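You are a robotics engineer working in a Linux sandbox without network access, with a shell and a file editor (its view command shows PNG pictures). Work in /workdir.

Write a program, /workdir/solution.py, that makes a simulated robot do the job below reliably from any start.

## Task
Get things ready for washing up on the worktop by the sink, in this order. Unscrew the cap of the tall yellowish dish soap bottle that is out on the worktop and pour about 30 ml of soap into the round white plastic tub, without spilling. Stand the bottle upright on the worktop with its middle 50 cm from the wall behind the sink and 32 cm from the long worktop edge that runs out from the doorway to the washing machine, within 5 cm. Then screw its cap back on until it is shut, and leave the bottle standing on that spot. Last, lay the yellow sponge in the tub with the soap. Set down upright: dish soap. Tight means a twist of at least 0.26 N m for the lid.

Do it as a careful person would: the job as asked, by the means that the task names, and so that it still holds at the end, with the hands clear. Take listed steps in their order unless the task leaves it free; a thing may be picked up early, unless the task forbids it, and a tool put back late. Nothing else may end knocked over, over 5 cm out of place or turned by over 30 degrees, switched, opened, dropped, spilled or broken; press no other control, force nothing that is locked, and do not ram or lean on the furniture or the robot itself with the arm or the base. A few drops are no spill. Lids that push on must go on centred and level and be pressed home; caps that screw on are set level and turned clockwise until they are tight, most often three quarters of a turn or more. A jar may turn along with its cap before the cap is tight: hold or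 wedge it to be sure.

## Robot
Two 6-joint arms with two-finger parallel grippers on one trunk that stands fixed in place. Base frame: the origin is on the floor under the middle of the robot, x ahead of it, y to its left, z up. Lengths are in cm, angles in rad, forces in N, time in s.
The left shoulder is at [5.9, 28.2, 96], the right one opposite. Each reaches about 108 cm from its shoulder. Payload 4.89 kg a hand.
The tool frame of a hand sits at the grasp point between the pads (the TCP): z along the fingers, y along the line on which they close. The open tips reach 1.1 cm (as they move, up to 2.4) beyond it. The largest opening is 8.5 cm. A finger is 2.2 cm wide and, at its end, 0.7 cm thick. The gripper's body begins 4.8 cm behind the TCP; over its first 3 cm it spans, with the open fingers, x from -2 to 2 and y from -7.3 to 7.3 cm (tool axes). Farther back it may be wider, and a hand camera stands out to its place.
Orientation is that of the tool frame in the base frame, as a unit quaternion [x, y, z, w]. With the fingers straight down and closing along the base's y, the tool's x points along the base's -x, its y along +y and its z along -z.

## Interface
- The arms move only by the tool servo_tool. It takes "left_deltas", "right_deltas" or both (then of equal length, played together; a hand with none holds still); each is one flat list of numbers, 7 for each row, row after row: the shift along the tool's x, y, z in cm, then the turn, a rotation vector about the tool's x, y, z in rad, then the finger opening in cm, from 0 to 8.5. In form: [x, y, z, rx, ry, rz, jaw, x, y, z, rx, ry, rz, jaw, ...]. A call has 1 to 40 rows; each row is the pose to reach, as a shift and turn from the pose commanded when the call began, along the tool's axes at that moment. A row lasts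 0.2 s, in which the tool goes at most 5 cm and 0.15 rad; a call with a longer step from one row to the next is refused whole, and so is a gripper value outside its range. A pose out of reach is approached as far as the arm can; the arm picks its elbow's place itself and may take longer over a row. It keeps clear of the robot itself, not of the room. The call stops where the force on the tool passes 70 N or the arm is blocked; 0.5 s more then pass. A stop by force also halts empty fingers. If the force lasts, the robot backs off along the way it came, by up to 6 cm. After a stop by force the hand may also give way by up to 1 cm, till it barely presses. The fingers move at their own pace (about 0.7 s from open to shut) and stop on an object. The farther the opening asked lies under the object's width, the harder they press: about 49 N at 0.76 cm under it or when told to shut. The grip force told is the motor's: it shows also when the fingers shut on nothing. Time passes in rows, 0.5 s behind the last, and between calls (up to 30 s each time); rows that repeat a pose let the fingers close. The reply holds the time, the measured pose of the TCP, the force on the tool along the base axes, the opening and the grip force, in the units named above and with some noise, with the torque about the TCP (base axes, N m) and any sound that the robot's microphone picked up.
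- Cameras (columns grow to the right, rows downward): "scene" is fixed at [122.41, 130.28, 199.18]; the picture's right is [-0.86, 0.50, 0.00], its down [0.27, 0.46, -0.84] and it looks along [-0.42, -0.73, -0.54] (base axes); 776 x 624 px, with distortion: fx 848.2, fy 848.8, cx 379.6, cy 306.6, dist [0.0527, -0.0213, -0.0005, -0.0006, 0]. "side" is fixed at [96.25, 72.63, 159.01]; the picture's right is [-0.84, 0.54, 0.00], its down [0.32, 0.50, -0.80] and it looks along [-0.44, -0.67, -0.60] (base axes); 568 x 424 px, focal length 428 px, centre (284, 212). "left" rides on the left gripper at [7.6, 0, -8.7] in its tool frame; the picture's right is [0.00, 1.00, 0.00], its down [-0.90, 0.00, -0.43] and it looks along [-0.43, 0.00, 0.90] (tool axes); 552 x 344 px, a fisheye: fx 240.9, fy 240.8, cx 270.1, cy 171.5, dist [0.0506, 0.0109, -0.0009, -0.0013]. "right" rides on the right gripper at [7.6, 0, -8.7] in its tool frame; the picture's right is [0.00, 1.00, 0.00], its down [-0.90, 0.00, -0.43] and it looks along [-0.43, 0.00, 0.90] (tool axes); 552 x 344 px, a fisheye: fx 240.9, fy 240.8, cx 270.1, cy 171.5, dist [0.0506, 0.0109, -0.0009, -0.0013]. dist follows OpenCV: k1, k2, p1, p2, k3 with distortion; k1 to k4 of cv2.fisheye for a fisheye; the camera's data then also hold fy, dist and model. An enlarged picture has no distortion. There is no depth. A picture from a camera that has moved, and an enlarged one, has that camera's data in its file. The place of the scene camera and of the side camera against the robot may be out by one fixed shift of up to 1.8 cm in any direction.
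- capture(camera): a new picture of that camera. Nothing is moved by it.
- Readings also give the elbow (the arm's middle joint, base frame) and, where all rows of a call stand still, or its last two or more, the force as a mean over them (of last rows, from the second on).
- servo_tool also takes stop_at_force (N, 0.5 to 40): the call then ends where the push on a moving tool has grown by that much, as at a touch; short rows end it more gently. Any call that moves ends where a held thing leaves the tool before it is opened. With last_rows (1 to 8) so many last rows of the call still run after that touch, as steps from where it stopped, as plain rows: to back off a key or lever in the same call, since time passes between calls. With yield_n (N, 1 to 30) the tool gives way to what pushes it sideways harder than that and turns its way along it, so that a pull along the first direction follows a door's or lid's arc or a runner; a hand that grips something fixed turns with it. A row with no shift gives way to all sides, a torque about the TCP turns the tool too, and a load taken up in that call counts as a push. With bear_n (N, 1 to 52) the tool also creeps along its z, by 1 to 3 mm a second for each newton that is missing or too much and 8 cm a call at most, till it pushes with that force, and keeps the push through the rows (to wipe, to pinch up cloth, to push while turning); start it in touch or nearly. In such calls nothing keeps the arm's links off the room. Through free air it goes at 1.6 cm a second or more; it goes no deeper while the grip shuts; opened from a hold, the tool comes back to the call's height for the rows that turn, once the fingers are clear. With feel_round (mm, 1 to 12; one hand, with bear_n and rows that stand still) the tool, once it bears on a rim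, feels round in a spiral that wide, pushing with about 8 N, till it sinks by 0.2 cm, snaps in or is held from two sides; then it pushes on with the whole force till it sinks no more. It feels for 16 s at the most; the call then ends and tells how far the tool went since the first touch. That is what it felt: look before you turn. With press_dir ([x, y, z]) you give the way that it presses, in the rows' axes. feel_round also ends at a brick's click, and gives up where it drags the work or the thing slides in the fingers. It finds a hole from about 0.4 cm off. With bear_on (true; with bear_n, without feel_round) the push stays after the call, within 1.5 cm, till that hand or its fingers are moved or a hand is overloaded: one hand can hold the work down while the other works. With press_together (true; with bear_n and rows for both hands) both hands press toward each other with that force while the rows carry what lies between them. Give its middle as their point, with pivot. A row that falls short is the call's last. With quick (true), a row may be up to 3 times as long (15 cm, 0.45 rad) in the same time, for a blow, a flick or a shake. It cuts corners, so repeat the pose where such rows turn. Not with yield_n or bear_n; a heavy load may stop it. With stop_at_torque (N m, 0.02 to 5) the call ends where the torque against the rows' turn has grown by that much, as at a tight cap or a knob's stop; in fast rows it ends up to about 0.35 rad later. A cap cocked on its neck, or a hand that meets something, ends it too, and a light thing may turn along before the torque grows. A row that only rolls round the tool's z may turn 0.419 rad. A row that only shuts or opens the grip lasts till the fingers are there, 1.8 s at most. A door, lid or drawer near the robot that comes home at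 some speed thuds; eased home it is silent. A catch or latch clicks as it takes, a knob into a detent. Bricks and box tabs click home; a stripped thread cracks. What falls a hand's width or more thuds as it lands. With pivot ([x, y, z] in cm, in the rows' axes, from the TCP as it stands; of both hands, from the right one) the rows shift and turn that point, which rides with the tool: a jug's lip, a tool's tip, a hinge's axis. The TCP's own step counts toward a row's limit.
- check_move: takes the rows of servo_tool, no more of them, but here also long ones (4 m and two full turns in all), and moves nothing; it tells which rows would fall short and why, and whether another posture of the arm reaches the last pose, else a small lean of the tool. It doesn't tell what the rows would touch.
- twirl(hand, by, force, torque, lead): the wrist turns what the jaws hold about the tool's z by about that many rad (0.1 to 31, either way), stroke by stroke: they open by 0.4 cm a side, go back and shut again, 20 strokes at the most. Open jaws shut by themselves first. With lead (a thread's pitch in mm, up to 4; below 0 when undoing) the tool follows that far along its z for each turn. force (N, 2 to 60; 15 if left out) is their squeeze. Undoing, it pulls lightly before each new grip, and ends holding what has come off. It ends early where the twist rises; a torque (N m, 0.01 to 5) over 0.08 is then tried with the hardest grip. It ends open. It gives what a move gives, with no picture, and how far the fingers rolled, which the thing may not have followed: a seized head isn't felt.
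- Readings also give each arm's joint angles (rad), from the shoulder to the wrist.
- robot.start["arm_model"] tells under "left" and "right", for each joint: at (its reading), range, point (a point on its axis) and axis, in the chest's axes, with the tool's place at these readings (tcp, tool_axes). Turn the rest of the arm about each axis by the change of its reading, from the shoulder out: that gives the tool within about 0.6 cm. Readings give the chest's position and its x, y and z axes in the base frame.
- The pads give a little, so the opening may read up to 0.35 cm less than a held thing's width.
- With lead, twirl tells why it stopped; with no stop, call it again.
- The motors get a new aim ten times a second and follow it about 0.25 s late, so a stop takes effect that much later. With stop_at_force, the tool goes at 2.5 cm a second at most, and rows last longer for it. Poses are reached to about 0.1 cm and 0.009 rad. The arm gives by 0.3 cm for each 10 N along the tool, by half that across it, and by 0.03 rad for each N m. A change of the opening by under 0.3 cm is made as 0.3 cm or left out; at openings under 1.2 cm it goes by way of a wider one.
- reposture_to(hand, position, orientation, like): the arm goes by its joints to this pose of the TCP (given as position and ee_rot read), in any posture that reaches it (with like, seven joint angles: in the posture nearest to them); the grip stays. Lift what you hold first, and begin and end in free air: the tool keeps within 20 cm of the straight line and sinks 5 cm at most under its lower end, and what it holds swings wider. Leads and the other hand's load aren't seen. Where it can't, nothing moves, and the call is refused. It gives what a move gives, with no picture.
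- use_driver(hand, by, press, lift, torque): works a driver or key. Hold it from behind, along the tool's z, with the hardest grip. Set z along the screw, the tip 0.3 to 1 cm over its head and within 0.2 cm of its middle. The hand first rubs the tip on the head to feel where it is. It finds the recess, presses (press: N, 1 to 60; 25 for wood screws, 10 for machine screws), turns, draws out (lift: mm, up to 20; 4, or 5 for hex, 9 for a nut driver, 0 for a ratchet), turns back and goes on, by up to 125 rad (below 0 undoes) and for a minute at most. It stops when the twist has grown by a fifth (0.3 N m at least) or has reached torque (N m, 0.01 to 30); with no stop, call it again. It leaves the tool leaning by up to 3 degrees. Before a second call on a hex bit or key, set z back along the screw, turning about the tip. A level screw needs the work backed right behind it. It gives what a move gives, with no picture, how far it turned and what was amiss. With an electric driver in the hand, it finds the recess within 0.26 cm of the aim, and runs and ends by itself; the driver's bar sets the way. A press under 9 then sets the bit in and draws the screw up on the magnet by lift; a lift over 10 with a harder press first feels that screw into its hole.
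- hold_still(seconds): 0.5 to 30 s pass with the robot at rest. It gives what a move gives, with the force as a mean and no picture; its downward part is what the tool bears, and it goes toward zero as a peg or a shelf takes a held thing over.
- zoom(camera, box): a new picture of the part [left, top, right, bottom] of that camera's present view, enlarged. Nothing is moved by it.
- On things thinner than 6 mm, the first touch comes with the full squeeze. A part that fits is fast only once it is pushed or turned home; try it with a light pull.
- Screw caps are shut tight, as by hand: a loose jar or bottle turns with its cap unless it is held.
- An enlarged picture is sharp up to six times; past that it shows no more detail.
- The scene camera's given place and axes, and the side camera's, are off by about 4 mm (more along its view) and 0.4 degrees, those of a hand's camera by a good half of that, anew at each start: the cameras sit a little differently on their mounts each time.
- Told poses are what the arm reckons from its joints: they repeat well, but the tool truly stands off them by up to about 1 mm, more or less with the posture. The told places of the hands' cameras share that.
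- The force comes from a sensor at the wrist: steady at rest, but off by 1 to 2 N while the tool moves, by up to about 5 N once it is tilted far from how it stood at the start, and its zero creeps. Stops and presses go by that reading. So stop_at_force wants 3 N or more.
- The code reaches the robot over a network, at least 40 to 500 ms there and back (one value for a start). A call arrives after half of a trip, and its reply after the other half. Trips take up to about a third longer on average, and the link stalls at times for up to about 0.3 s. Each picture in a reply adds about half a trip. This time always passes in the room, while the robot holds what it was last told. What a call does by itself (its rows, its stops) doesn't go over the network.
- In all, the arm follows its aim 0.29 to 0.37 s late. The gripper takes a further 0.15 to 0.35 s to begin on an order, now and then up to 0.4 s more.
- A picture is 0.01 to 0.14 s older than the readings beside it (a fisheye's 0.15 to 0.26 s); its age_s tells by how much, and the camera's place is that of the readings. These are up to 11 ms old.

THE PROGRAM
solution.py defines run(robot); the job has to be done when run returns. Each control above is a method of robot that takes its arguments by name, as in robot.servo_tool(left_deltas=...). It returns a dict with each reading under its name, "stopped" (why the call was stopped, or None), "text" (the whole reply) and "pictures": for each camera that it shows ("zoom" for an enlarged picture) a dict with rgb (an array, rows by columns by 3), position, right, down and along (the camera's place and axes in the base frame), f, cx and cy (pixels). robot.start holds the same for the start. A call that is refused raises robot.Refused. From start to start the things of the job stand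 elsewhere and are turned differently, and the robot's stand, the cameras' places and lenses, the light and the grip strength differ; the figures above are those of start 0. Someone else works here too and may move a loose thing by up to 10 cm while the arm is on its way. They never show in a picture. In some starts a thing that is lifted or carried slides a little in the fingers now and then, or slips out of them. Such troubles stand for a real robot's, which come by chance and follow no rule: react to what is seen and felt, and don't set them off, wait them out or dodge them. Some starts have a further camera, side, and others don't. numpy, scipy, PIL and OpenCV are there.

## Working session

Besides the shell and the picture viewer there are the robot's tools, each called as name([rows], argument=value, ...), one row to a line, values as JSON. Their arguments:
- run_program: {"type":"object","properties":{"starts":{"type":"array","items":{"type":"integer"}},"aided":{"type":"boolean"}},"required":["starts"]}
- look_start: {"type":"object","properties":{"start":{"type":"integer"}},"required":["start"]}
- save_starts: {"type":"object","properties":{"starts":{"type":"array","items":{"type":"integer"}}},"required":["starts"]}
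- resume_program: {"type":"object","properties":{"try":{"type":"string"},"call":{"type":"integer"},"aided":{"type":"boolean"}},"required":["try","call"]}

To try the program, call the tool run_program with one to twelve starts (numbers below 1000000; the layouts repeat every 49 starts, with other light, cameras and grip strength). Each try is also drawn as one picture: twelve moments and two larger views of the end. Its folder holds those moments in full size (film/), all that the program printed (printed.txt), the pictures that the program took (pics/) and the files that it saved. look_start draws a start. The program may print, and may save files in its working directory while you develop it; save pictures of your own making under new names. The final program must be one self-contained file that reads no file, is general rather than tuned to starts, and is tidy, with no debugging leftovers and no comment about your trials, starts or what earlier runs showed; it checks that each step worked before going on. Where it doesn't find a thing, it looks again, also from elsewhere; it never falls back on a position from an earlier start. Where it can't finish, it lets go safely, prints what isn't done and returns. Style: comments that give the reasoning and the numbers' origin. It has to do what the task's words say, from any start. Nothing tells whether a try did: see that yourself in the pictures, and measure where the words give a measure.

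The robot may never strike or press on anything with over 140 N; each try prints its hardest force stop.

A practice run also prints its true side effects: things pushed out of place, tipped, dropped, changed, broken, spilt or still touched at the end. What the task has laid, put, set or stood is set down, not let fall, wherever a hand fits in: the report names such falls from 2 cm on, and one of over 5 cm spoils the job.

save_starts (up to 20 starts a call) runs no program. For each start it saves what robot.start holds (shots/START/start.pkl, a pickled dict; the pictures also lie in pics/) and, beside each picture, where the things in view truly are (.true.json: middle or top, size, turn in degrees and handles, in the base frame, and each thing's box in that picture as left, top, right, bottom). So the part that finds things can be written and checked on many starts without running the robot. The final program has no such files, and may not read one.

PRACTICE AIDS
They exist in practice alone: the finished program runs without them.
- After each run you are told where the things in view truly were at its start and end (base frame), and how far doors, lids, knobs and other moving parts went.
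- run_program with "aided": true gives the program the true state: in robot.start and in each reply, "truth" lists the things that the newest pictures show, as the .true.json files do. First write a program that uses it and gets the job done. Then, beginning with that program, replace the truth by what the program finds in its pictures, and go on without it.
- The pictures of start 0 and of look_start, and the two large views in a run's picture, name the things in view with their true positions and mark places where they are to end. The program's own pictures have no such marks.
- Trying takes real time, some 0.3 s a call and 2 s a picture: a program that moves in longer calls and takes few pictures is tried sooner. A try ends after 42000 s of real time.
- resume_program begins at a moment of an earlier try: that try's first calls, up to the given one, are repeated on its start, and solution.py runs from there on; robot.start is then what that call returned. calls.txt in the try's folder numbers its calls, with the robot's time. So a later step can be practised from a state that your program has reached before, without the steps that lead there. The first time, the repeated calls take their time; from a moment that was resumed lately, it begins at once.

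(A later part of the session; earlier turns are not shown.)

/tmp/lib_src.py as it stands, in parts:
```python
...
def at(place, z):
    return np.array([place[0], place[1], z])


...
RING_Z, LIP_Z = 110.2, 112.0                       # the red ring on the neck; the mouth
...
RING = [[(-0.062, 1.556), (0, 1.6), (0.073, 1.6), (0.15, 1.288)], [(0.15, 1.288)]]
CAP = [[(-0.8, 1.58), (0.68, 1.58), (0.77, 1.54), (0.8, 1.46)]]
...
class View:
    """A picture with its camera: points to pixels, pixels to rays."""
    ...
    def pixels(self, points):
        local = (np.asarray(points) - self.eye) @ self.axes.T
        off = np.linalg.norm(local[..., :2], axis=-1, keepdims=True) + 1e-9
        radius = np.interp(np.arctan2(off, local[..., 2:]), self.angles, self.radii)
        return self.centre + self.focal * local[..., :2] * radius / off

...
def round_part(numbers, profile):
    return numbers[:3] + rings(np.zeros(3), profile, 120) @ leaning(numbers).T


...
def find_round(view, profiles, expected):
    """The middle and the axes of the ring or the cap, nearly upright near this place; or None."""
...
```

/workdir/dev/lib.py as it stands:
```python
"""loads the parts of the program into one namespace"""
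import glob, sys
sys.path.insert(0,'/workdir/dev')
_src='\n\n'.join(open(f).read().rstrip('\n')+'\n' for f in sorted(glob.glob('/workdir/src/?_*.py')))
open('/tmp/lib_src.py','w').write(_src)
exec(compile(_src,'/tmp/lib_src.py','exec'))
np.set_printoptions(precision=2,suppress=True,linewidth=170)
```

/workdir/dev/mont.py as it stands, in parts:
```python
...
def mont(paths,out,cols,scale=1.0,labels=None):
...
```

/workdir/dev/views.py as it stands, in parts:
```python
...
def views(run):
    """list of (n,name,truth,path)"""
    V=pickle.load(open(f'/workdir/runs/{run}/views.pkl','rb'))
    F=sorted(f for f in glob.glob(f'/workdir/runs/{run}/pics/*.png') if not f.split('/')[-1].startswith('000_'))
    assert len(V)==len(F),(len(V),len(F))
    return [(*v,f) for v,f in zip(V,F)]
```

View /workdir/runs/015_start0/film.png

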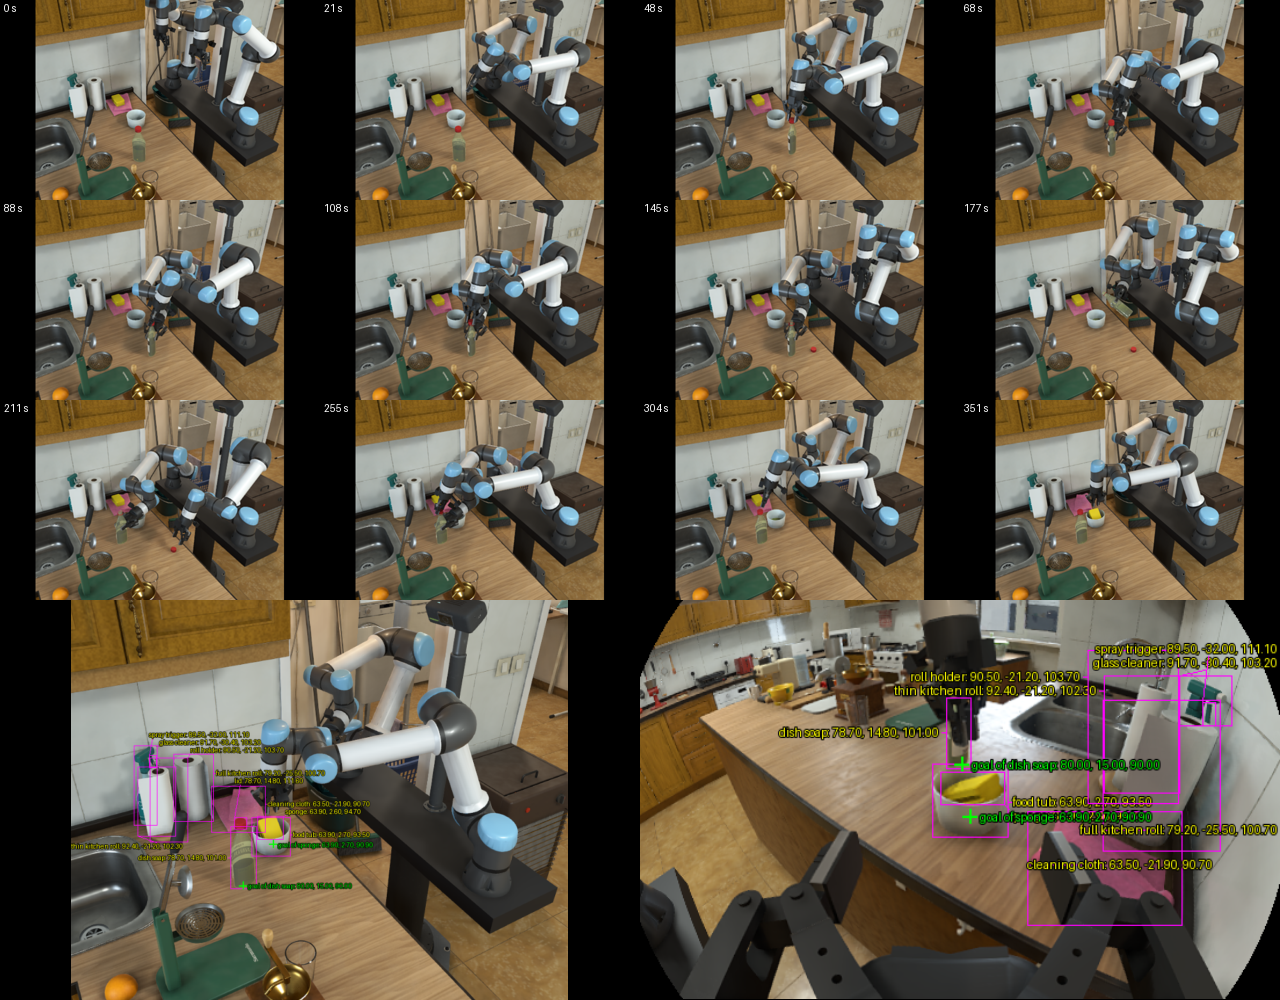

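```bash
cd /workdir; cat dev/views.py dev/mont.py; cat > /tmp/t2.py <<'E'
import sys; sys.path.insert(0,'/workdir/dev')
from lib import *; from views import views; from mont import mont; import re
fs=[];ls=[]
for s in (0,2,6,9,18,26):
    log=open(f'runs/015_start{s}/log.txt').read().split('\n')
    n0=[int(re.match(r'#(\d+)',l)[1]) for l in log if 'pick_cap ->' in l][0]
    v=[x for x in views(f'runs/015_start{s}') if x[0]>n0][:2]
    fs+=[x[3] for x in v];ls+=[f'{s} #{x[0]}' for x in v]
mont(fs,'/tmp/m.png',4,0.7,ls)
E
python3 /tmp/t2.py; for s in 2 6 9 18; do echo == $s; awk '/stand_at_goal/{f=1} f' runs/015_start$s/log.txt | grep -E "find_round|centre_cap|seat_cap|lid|tighten|stopped" | cut -c1-200; done
```

```text
import pickle, glob, numpy as np
from geo import pic
def views(run):
    """list of (n,name,truth,path)"""
    V=pickle.load(open(f'/workdir/runs/{run}/views.pkl','rb'))
    F=sorted(f for f in glob.glob(f'/workdir/runs/{run}/pics/*.png') if not f.split('/')[-1].startswith('000_'))
    assert len(V)==len(F),(len(V),len(F))
    return [(*v,f) for v,f in zip(V,F)]
import sys
from PIL import Image, ImageDraw
def mont(paths,out,cols,scale=1.0,labels=None):
    ims=[Image.open(p).convert('RGB') if isinstance(p,str) else Image.fromarray(p) for p in paths]
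    w=max(i.width for i in ims);h=max(i.height for i in ims)
    w=int(w*scale);h=int(h*scale)
    rows=(len(ims)+cols-1)//cols
    M=Image.new('RGB',(w*cols,h*rows))
    for k,i in enumerate(ims):
        i=i.resize((int(i.width*scale),int(i.height*scale)),Image.LANCZOS)
        ImageDraw.Draw(i).text((4,4),str(labels[k]) if labels else (paths[k][-40:] if isinstance(paths[k],str) else str(k)),fill=(255,0,255))
        M.paste(i,((k%cols)*w,(k//cols)*h))
    M.save(out)
if __name__=='__main__':
    mont(sys.argv[4:],sys.argv[1],int(sys.argv[2]),float(sys.argv[3]))
== 2
   lid [74.7, 34.8, 90.8] 117.0 0 bottle [84.7, 5.7, 101.0] -153.0 1
   ~lid now [74.8, 35.2, 93.7] 118.0 0
   ~lid now [84.8, 5.7, 115.7] 99.0 1
   ~lid now [84.8, 5.6, 114.2] 134.0 0
      find_round -> [ 84.94   5.81 110.13] [ 0.  -1.2]
      find_round -> [ 84.93   5.94 114.02] [0.4 2.1]
      find_round -> [ 84.96   5.82 110.19] [-0.2 -1.2]
      find_round -> [ 84.98   5.73 114.01] [0.3 1.8]
#108 220s centre_cap -> (array([ 84.98,   5.73, 114.01]), np.float64(3.825501820246089))
   ~lid now [84.8, 5.4, 113.3] 134.0 0
   ~lid now [84.8, 5.5, 111.9] 134.0 0
   #110 225.1 |l [84.19, 5.36, 113.73] F[-0.7, 2.6, 1.3] T[-0.07, 0.05, -0.08] w3.11 g40.0 |r [84.68, 5.51, 102.32] F[0.4, 0.2, -2.7] T[-0.04, -0.32, -0.2] w4.25 g35.5 ["stopped in row 10 (left hand):
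#110 225s seat_cap -> [ 84.98   5.73 111.73]
   #123 272.9 |l [84.49, 5.86, 113.03] F[0.4, -0.9, -0.1] T[-0.04, 0.12, -0.18] w3.17 g40.7 |r [84.67, 5.62, 102.3] F[-0.5, 1.9, -2.8] T[0.02, -0.37, -0.03] w4.25 g35.3 ['stopped in row 21 (left hand)
#123 273s tighten -> True
   lid [84.8, 5.6, 111.6] -122.0 0 bottle [84.8, 5.6, 101.0] -153.0 0
   #150 326.7 |l [84.45, -11.15, 97.66] F[0.6, -0.9, 1.1] T[-0.01, 0.02, 0.02] w2.03 g0.7 |r [37.97, -11.92, 112.01] F[1.4, 0.3, -2.3] T[0.03, -0.18, -0.01] w8.51 g0.1 ["stopped in row 19 (left hand):
== 6
   lid [65.2, 33.8, 90.8] 167.0 0 bottle [80.1, 4.9, 101.0] -149.0 0
   ~lid now [65.2, 33.9, 93.8] 167.0 0
   ~lid now [66.2, 31.0, 90.9] 126.0 3
   #90 189.7 |l [66.21, 31.32, 117.97] F[0.6, -1.1, -1.3] T[0.12, 0.02, 0.03] w2.0 g0.0 |r [79.95, 4.84, 102.28] F[-3.5, -1.2, -2.2] T[0.22, -0.39, -0.01] w4.22 g43.7 ['heard: thud', 'stopped in row 2
#90 190s seat_cap !! the cap slipped out
   ~lid now [66.0, 31.3, 93.8] 126.0 0
   ~lid now [79.7, 4.9, 115.8] 109.0 0
   ~lid now [79.8, 4.8, 114.2] 145.0 0
      find_round -> [ 80.02   5.02 110.45] [-0.4  0.5]
      find_round -> [ 79.83   4.88 114.29] [-0.2  1.2]
      find_round -> [ 80.06   5.02 110.44] [-0.7  0.5]
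      find_round -> [ 79.99   5.05 114.3 ] [-0.3  1.3]
#106 218s centre_cap -> (array([ 79.99,   5.05, 114.3 ]), np.float64(3.8535165896211367))
   ~lid now [80.0, 5.0, 113.2] 145.0 0
   ~lid now [80.0, 5.0, 111.9] 145.0 0
   #108 222.8 |l [79.6, 4.94, 113.72] F[1.4, -1.1, -0.9] T[0.06, 0.0, 0.05] w3.11 g49.6 |r [79.93, 4.86, 102.28] F[-4.6, -0.2, -2.7] T[0.36, -0.49, -0.02] w4.22 g43.9 ["stopped in row 9 (left hand): t
#108 223s seat_cap -> [ 79.99   5.05 111.98]
   #121 269.8 |l [79.62, 5.46, 113.28] F[1.5, -0.8, -0.7] T[0.12, 0.16, -0.04] w3.11 g50.0 |r [79.93, 4.85, 102.28] F[-3.0, -0.6, -2.7] T[0.29, -0.42, 0.04] w4.22 g43.7 ['stopped in row 23 (left hand)
#121 270s tighten -> True
   lid [80.1, 4.9, 111.6] -116.0 0 bottle [80.1, 4.9, 101.0] -150.0 0
   #148 325.8 |l [60.05, 2.14, 97.57] F[1.2, 0.3, 3.1] T[-0.02, 0.13, -0.08] w2.0 g0.3 |r [38.01, -11.98, 112.02] F[-2.3, -0.9, -2.8] T[0.31, -0.4, -0.03] w8.47 g0.0 ["stopped in row 20 (left hand): t
== 9
   lid [53.1, 31.1, 90.8] 109.0 0 bottle [75.2, 10.3, 101.0] -153.0 1
   ~lid now [53.1, 31.1, 93.8] 109.0 0
   ~lid now [75.3, 10.0, 115.6] 97.0 0
   ~lid now [75.4, 10.2, 114.1] 132.0 0
      find_round -> [ 75.16  10.01 110.1 ] [-0.3 -0.6]
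      find_round -> [ 75.31  10.06 113.89] [0.3 2. ]
      find_round -> [ 75.17  10.   110.1 ] [-0.4 -0.5]
      find_round -> [ 75.18  10.03 113.9 ] [0.3 2. ]
#97 237s centre_cap -> (array([ 75.18,  10.03, 113.9 ]), np.float64(3.796900760999719))
   ~lid now [75.2, 10.2, 113.2] 132.0 0
   ~lid now [75.2, 10.2, 111.9] 132.0 0
   #99 242.1 |l [74.21, 9.97, 113.78] F[-1.1, 0.5, -0.4] T[0.1, -0.26, 0.01] w3.13 g51.6 |r [74.94, 10.1, 102.24] F[-5.0, 1.5, 3.8] T[-0.24, 0.41, -0.38] w4.28 g46.8 ["stopped in row 9 (left hand): th
#99 242s seat_cap -> [ 75.18  10.03 111.62]
   #112 291.9 |l [74.78, 10.49, 112.92] F[-1.1, 0.5, 0.1] T[-0.02, -0.12, -0.03] w3.15 g51.7 |r [74.96, 10.08, 102.24] F[-5.4, 2.3, 3.5] T[-0.21, 0.38, -0.46] w4.28 g47.5 ['stopped in row 23 (left han
#112 292s tighten -> True
   lid [75.2, 10.2, 111.6] -129.0 0 bottle [75.2, 10.2, 101.0] -154.0 0
   #139 355.1 |l [58.84, -6.91, 97.77] F[-1.2, 0.7, 2.9] T[-0.11, -0.16, 0.04] w1.99 g0.1 |r [37.91, -11.98, 112.01] F[-4.7, 1.1, 2.8] T[-0.2, 0.23, -0.41] w8.53 g0.1 ["stopped in row 20 (left hand): 
== 18
   lid [58.2, 50.5, 90.8] -6.0 0 bottle [79.8, 5.4, 101.0] 25.0 1
   ~lid now [58.1, 50.5, 93.8] -6.0 0
   ~lid now [74.6, 17.0, 116.2] -32.0 1
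   ~lid now [80.1, 5.5, 115.8] -41.0 0
   ~lid now [80.1, 5.4, 114.2] -6.0 0
      find_round -> [ 79.64   5.22 110.35] [-0.1 -0.8]
      find_round -> [ 79.94   5.28 114.2 ] [0.3 1.8]
      find_round -> [ 79.65   5.22 110.35] [-0.1 -0.8]
      find_round -> [ 79.67   5.2  114.21] [0.  1.8]
#95 216s centre_cap -> (array([ 79.67,   5.2 , 114.21]), np.float64(3.868020095445928))
   ~lid now [79.8, 5.3, 113.2] -6.0 0
   ~lid now [79.7, 5.4, 111.9] -6.0 0
   #97 220.7 |l [79.05, 5.2, 113.76] F[2.0, 0.2, 0.7] T[0.16, 0.21, 0.04] w3.15 g50.8 |r [79.84, 5.35, 102.27] F[-2.6, -1.1, 1.6] T[-0.13, 0.05, 0.0] w4.24 g44.2 ["stopped in row 10 (left hand): the f
#97 221s seat_cap -> [ 79.67   5.2  111.87]
   #110 269.2 |l [79.23, 5.71, 113.25] F[0.8, 0.7, -0.3] T[0.01, 0.08, -0.04] w3.12 g51.3 |r [79.85, 5.35, 102.27] F[-2.5, -2.5, 1.5] T[-0.06, 0.1, 0.08] w4.24 g44.5 ['stopped in row 22 (left hand): t
#110 269s tighten -> True
   lid [79.8, 5.3, 111.6] 95.0 0 bottle [79.8, 5.3, 101.0] 24.0 0
   #137 329.1 |l [62.86, -0.67, 97.37] F[0.0, 0.4, 1.7] T[-0.04, -0.02, 0.02] w1.96 g0.2 |r [38.01, -11.98, 111.92] F[-1.7, -1.3, 0.9] T[-0.09, 0.06, 0.0] w8.51 g0.1 ["stopped in row 21 (left hand): tTraceback (most recent call last):
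  File "/tmp/t2.py", line 7, in <module>
    v=[x for x in views(f'runs/015_start{s}') if x[0]>n0][:2]
                  ~~~~~^^^^^^^^^^^^^^^^^^^^^^
  File "/workdir/dev/views.py", line 5, in views
    V=pickle.load(open(f'/workdir/runs/{run}/views.pkl','rb'))
                  ~~~~^^^^^^^^^^^^^^^^^^^^^^^^^^^^^^^^^^^^^^^
FileNotFoundError: [Errno 2] No such file or directory: '/workdir/runs/runs/015_start0/views.pkl'
```

View /tmp/m.png

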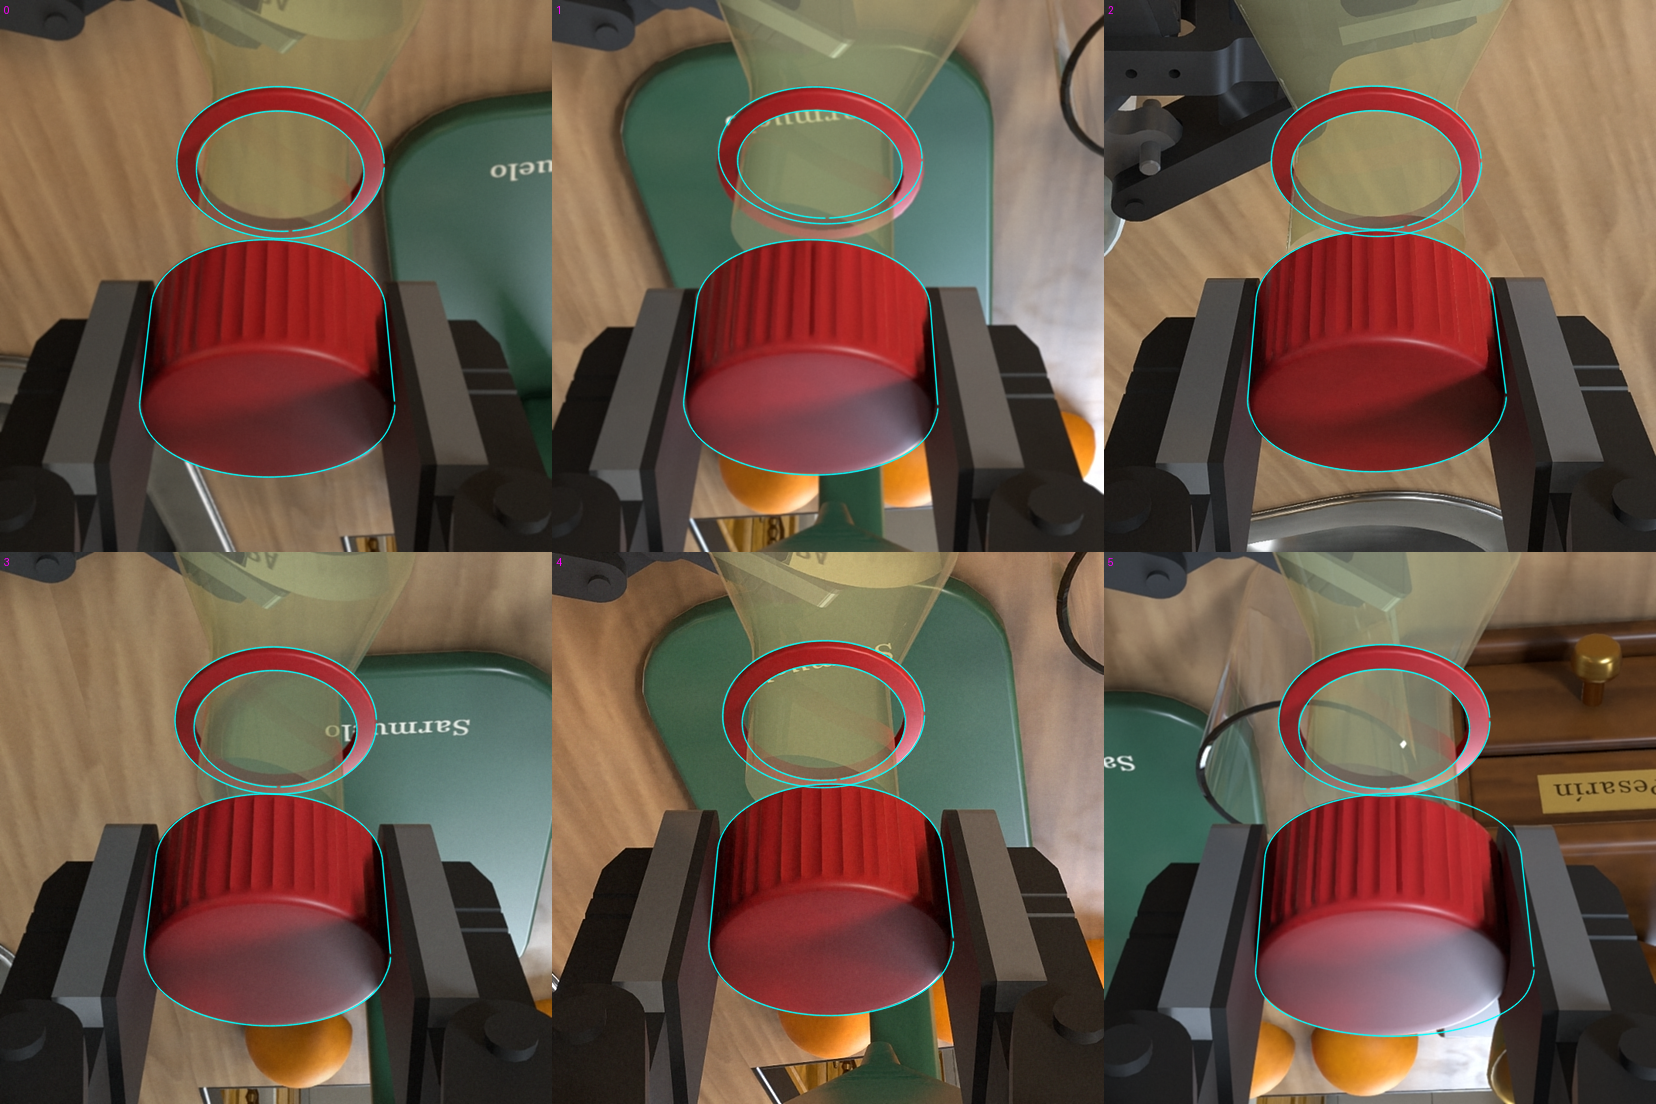

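```bash
cd /workdir; sed -i "s/views(f'runs\/015/views(f'015/" /tmp/t2.py; rm /tmp/m.png; python3 /tmp/t2.py
```

```text
(no output)
```

View /tmp/m.png

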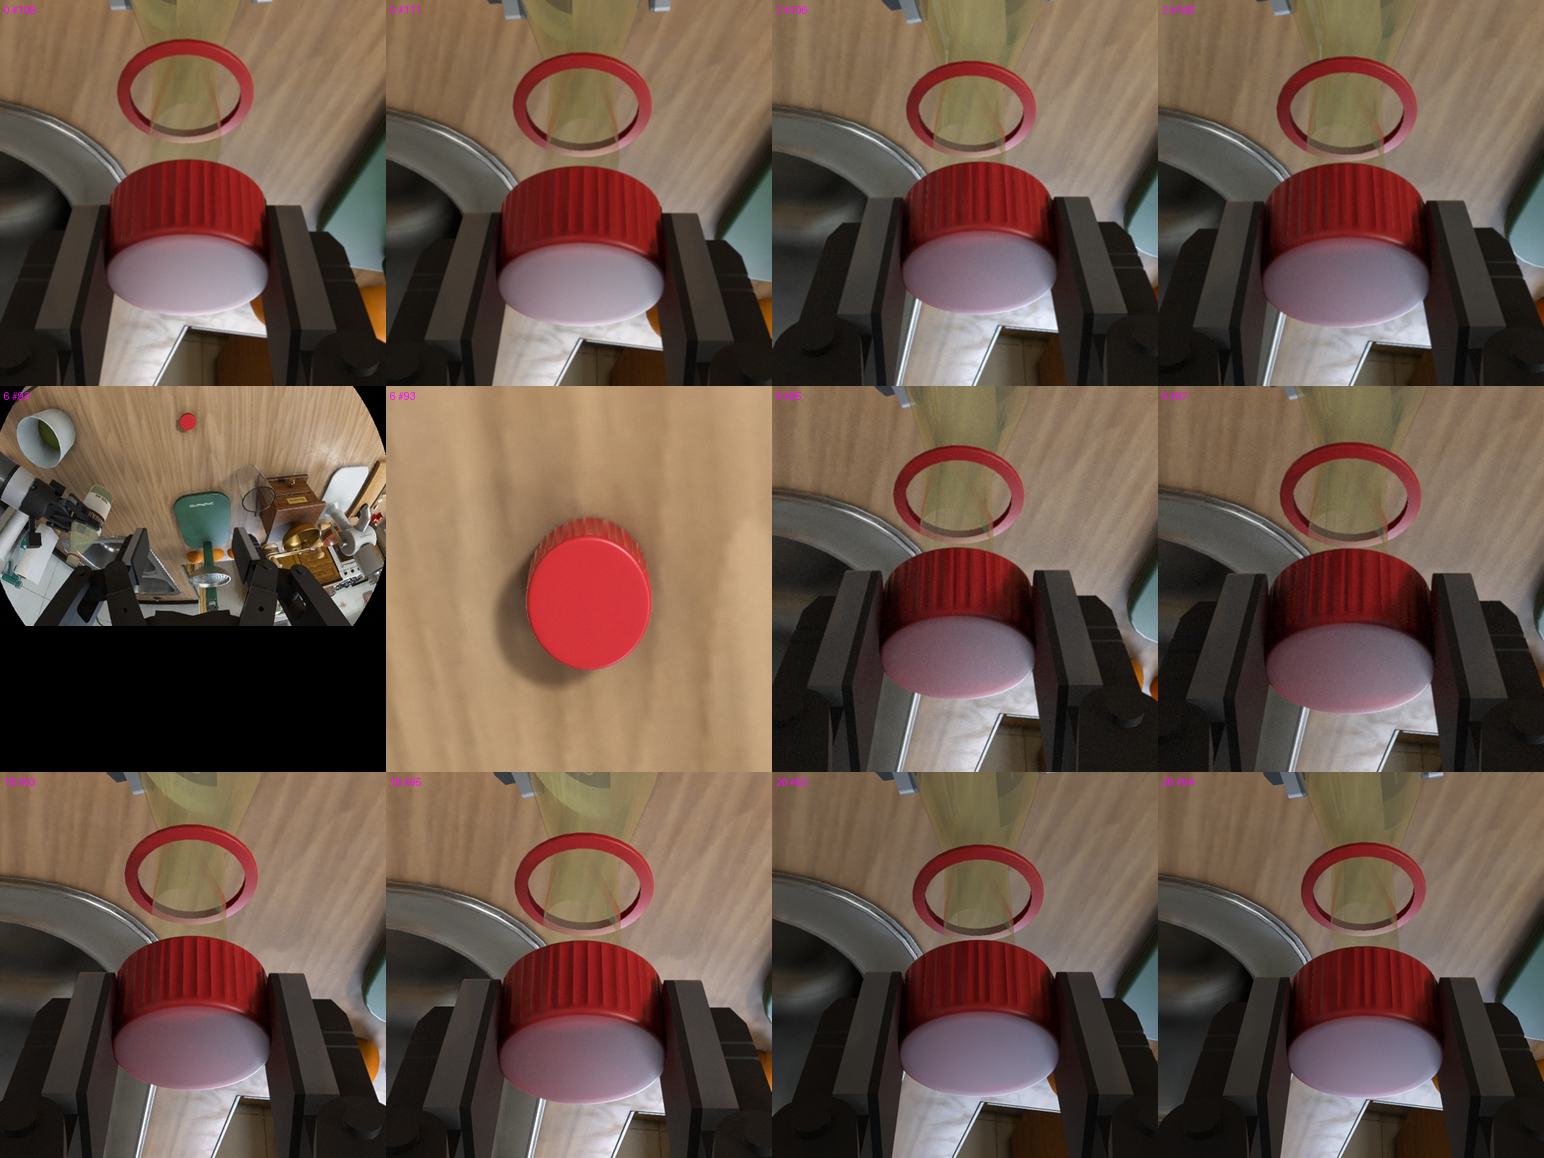

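```bash
cd /workdir; cat > dev/t_cap.py <<'E'
"""cap/ring fits on the seat pictures of runs"""
import sys; sys.path.insert(0,'/workdir/dev')
import lib; from lib import *; from views import views; from mont import mont; from geo import pic; import re,glob
def seatviews(run):
    out=[];V={v[0]:v for v in views(run)}
    log=open(f'/workdir/runs/{run}/log.txt').read().split('\n');last=None
    for k,l in enumerate(log):
        m=re.match(r'   #(\d+) \S+ \|l \[(.*?)\]',l)
        if m and 'find_round' in log[k+1] and 'find_round' in log[k+2]:
            v=V[int(m[1])+1];out.append((v,np.array(m[2].split(','),float)))
    return out
if __name__=='__main__':
  ims=[];ls=[]
  for run in sys.argv[1:]:
    for (n,_,T,f),tcp in seatviews(run)[:4]:
        p=pic(f);v=View(p);true=np.array(T['lid']['centre']);ring=at(T['dish soap']['centre'],RING_Z)
        exp=np.array([true[0],true[1],tcp[2]-1.55])
        S=[];fe=lib.fit_edges
        def spy(*a):
            r=fe(*a);S.append(r);return r
        lib.fit_edges=spy
        c=find_round(v,CAP,exp);lib.fit_edges=fe;r=find_round(v,RING,ring)
        print(run,n,[round(float(s[0]),2) for s in S],'cap',c and (c[0]-true,np.degrees(c[1][:2,2])),'ring',r and r[0]-ring,'rel',c and r and (c[0]-true-r[0]+ring))
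        im=p['rgb'].copy()
        for s,col in zip(S,[(0,255,255),(0,255,0),(255,255,0),(255,255,255)]):
            cv2.polylines(im,[cv2.convexHull(v.pixels(round_part(s[1],CAP[0])).astype(np.int32))],True,col,1)
        ims.append(im);ls.append(f'{run} {n}')
  mont(ims[-8:],'/tmp/m.png',4,0.7,ls[-8:])
E
python3 dev/t_cap.py 015_start0 015_start2 015_start6 015_start9 015_start18 015_start26
```

```text
015_start0 109 [0.83, 0.82, 0.83, 0.83] cap (array([ 0.2 , -0.02,  0.04]), array([1.78, 0.26])) ring [ 0.12 -0.05  0.14] rel [ 0.08  0.03 -0.1 ]
015_start0 111 [0.82, 0.82, 0.82, 0.82] cap (array([ 0.13, -0.05,  0.04]), array([1.61, 0.25])) ring [ 0.15 -0.05  0.18] rel [-0.02  0.   -0.14]
015_start0 113 [0.82, 0.82, 0.82, 0.82] cap (array([ 0.19, -0.08,  0.01]), array([1.64, 0.23])) ring [ 0.14 -0.05  0.15] rel [ 0.05 -0.03 -0.14]
015_start0 117 [0.82, 0.6, 0.6, 0.82] cap (array([ 0.13, -0.1 ,  0.  ]), array([1.41, 0.11])) ring [ 0.14 -0.05  0.21] rel [-0.01 -0.05 -0.21]
015_start2 106 [0.37, 0.81, 0.81, 0.82] cap (array([ 0.13,  0.34, -0.18]), array([0.37, 2.06])) ring [ 0.24  0.11 -0.07] rel [-0.11  0.23 -0.11]
015_start2 108 [0.36, 0.81, 0.81, 0.81] cap (array([ 0.18,  0.33, -0.19]), array([0.34, 1.8 ])) ring [ 0.26  0.12 -0.01] rel [-0.08  0.21 -0.17]
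015_start6 104 [0.91, 0.91, 0.91, 0.91] cap (array([0.03, 0.08, 0.09]), array([-0.23,  1.22])) ring [-0.08  0.12  0.25] rel [ 0.12 -0.04 -0.16]
015_start6 106 [0.9, 0.9, 0.9, 0.9] cap (array([-0.01,  0.05,  0.1 ]), array([-0.29,  1.28])) ring [-0.04  0.12  0.24] rel [ 0.03 -0.07 -0.14]
015_start9 95 [0.3, 0.85, 0.85, 0.85] cap (array([-0.09, -0.14, -0.21]), array([0.32, 2.04])) ring [-0.04 -0.29 -0.1 ] rel [-0.05  0.15 -0.11]
015_start9 97 [0.36, 0.83, 0.83, 0.83] cap (array([-0.02, -0.17, -0.2 ]), array([0.31, 1.98])) ring [-0.03 -0.3  -0.1 ] rel [ 0.01  0.13 -0.1 ]
015_start18 93 [0.42, 0.88, 0.88, 0.88] cap (array([-0.16, -0.12, -0.  ]), array([0.33, 1.76])) ring [-0.16 -0.18  0.15] rel [ 0.    0.07 -0.15]
015_start18 95 [0.39, 0.88, 0.88, 0.88] cap (array([-0.13, -0.1 ,  0.01]), array([0.02, 1.8 ])) ring [-0.15 -0.18  0.15] rel [ 0.01  0.07 -0.13]
015_start26 92 [0.41, 0.58, 0.58, 0.57] cap None ring [-0.26  0.47  0.12] rel None
015_start26 94 [0.56, 0.58, 0.57, 0.57] cap None ring [-0.22  0.51  0.14] rel None
015_start26 96 [0.59, 0.58, 0.58, 0.57] cap None ring [-0.23  0.49  0.13] rel None
015_start26 98 [0.59, 0.57, 0.57, 0.56] cap None ring [-0.26  0.48  0.12] rel None
```

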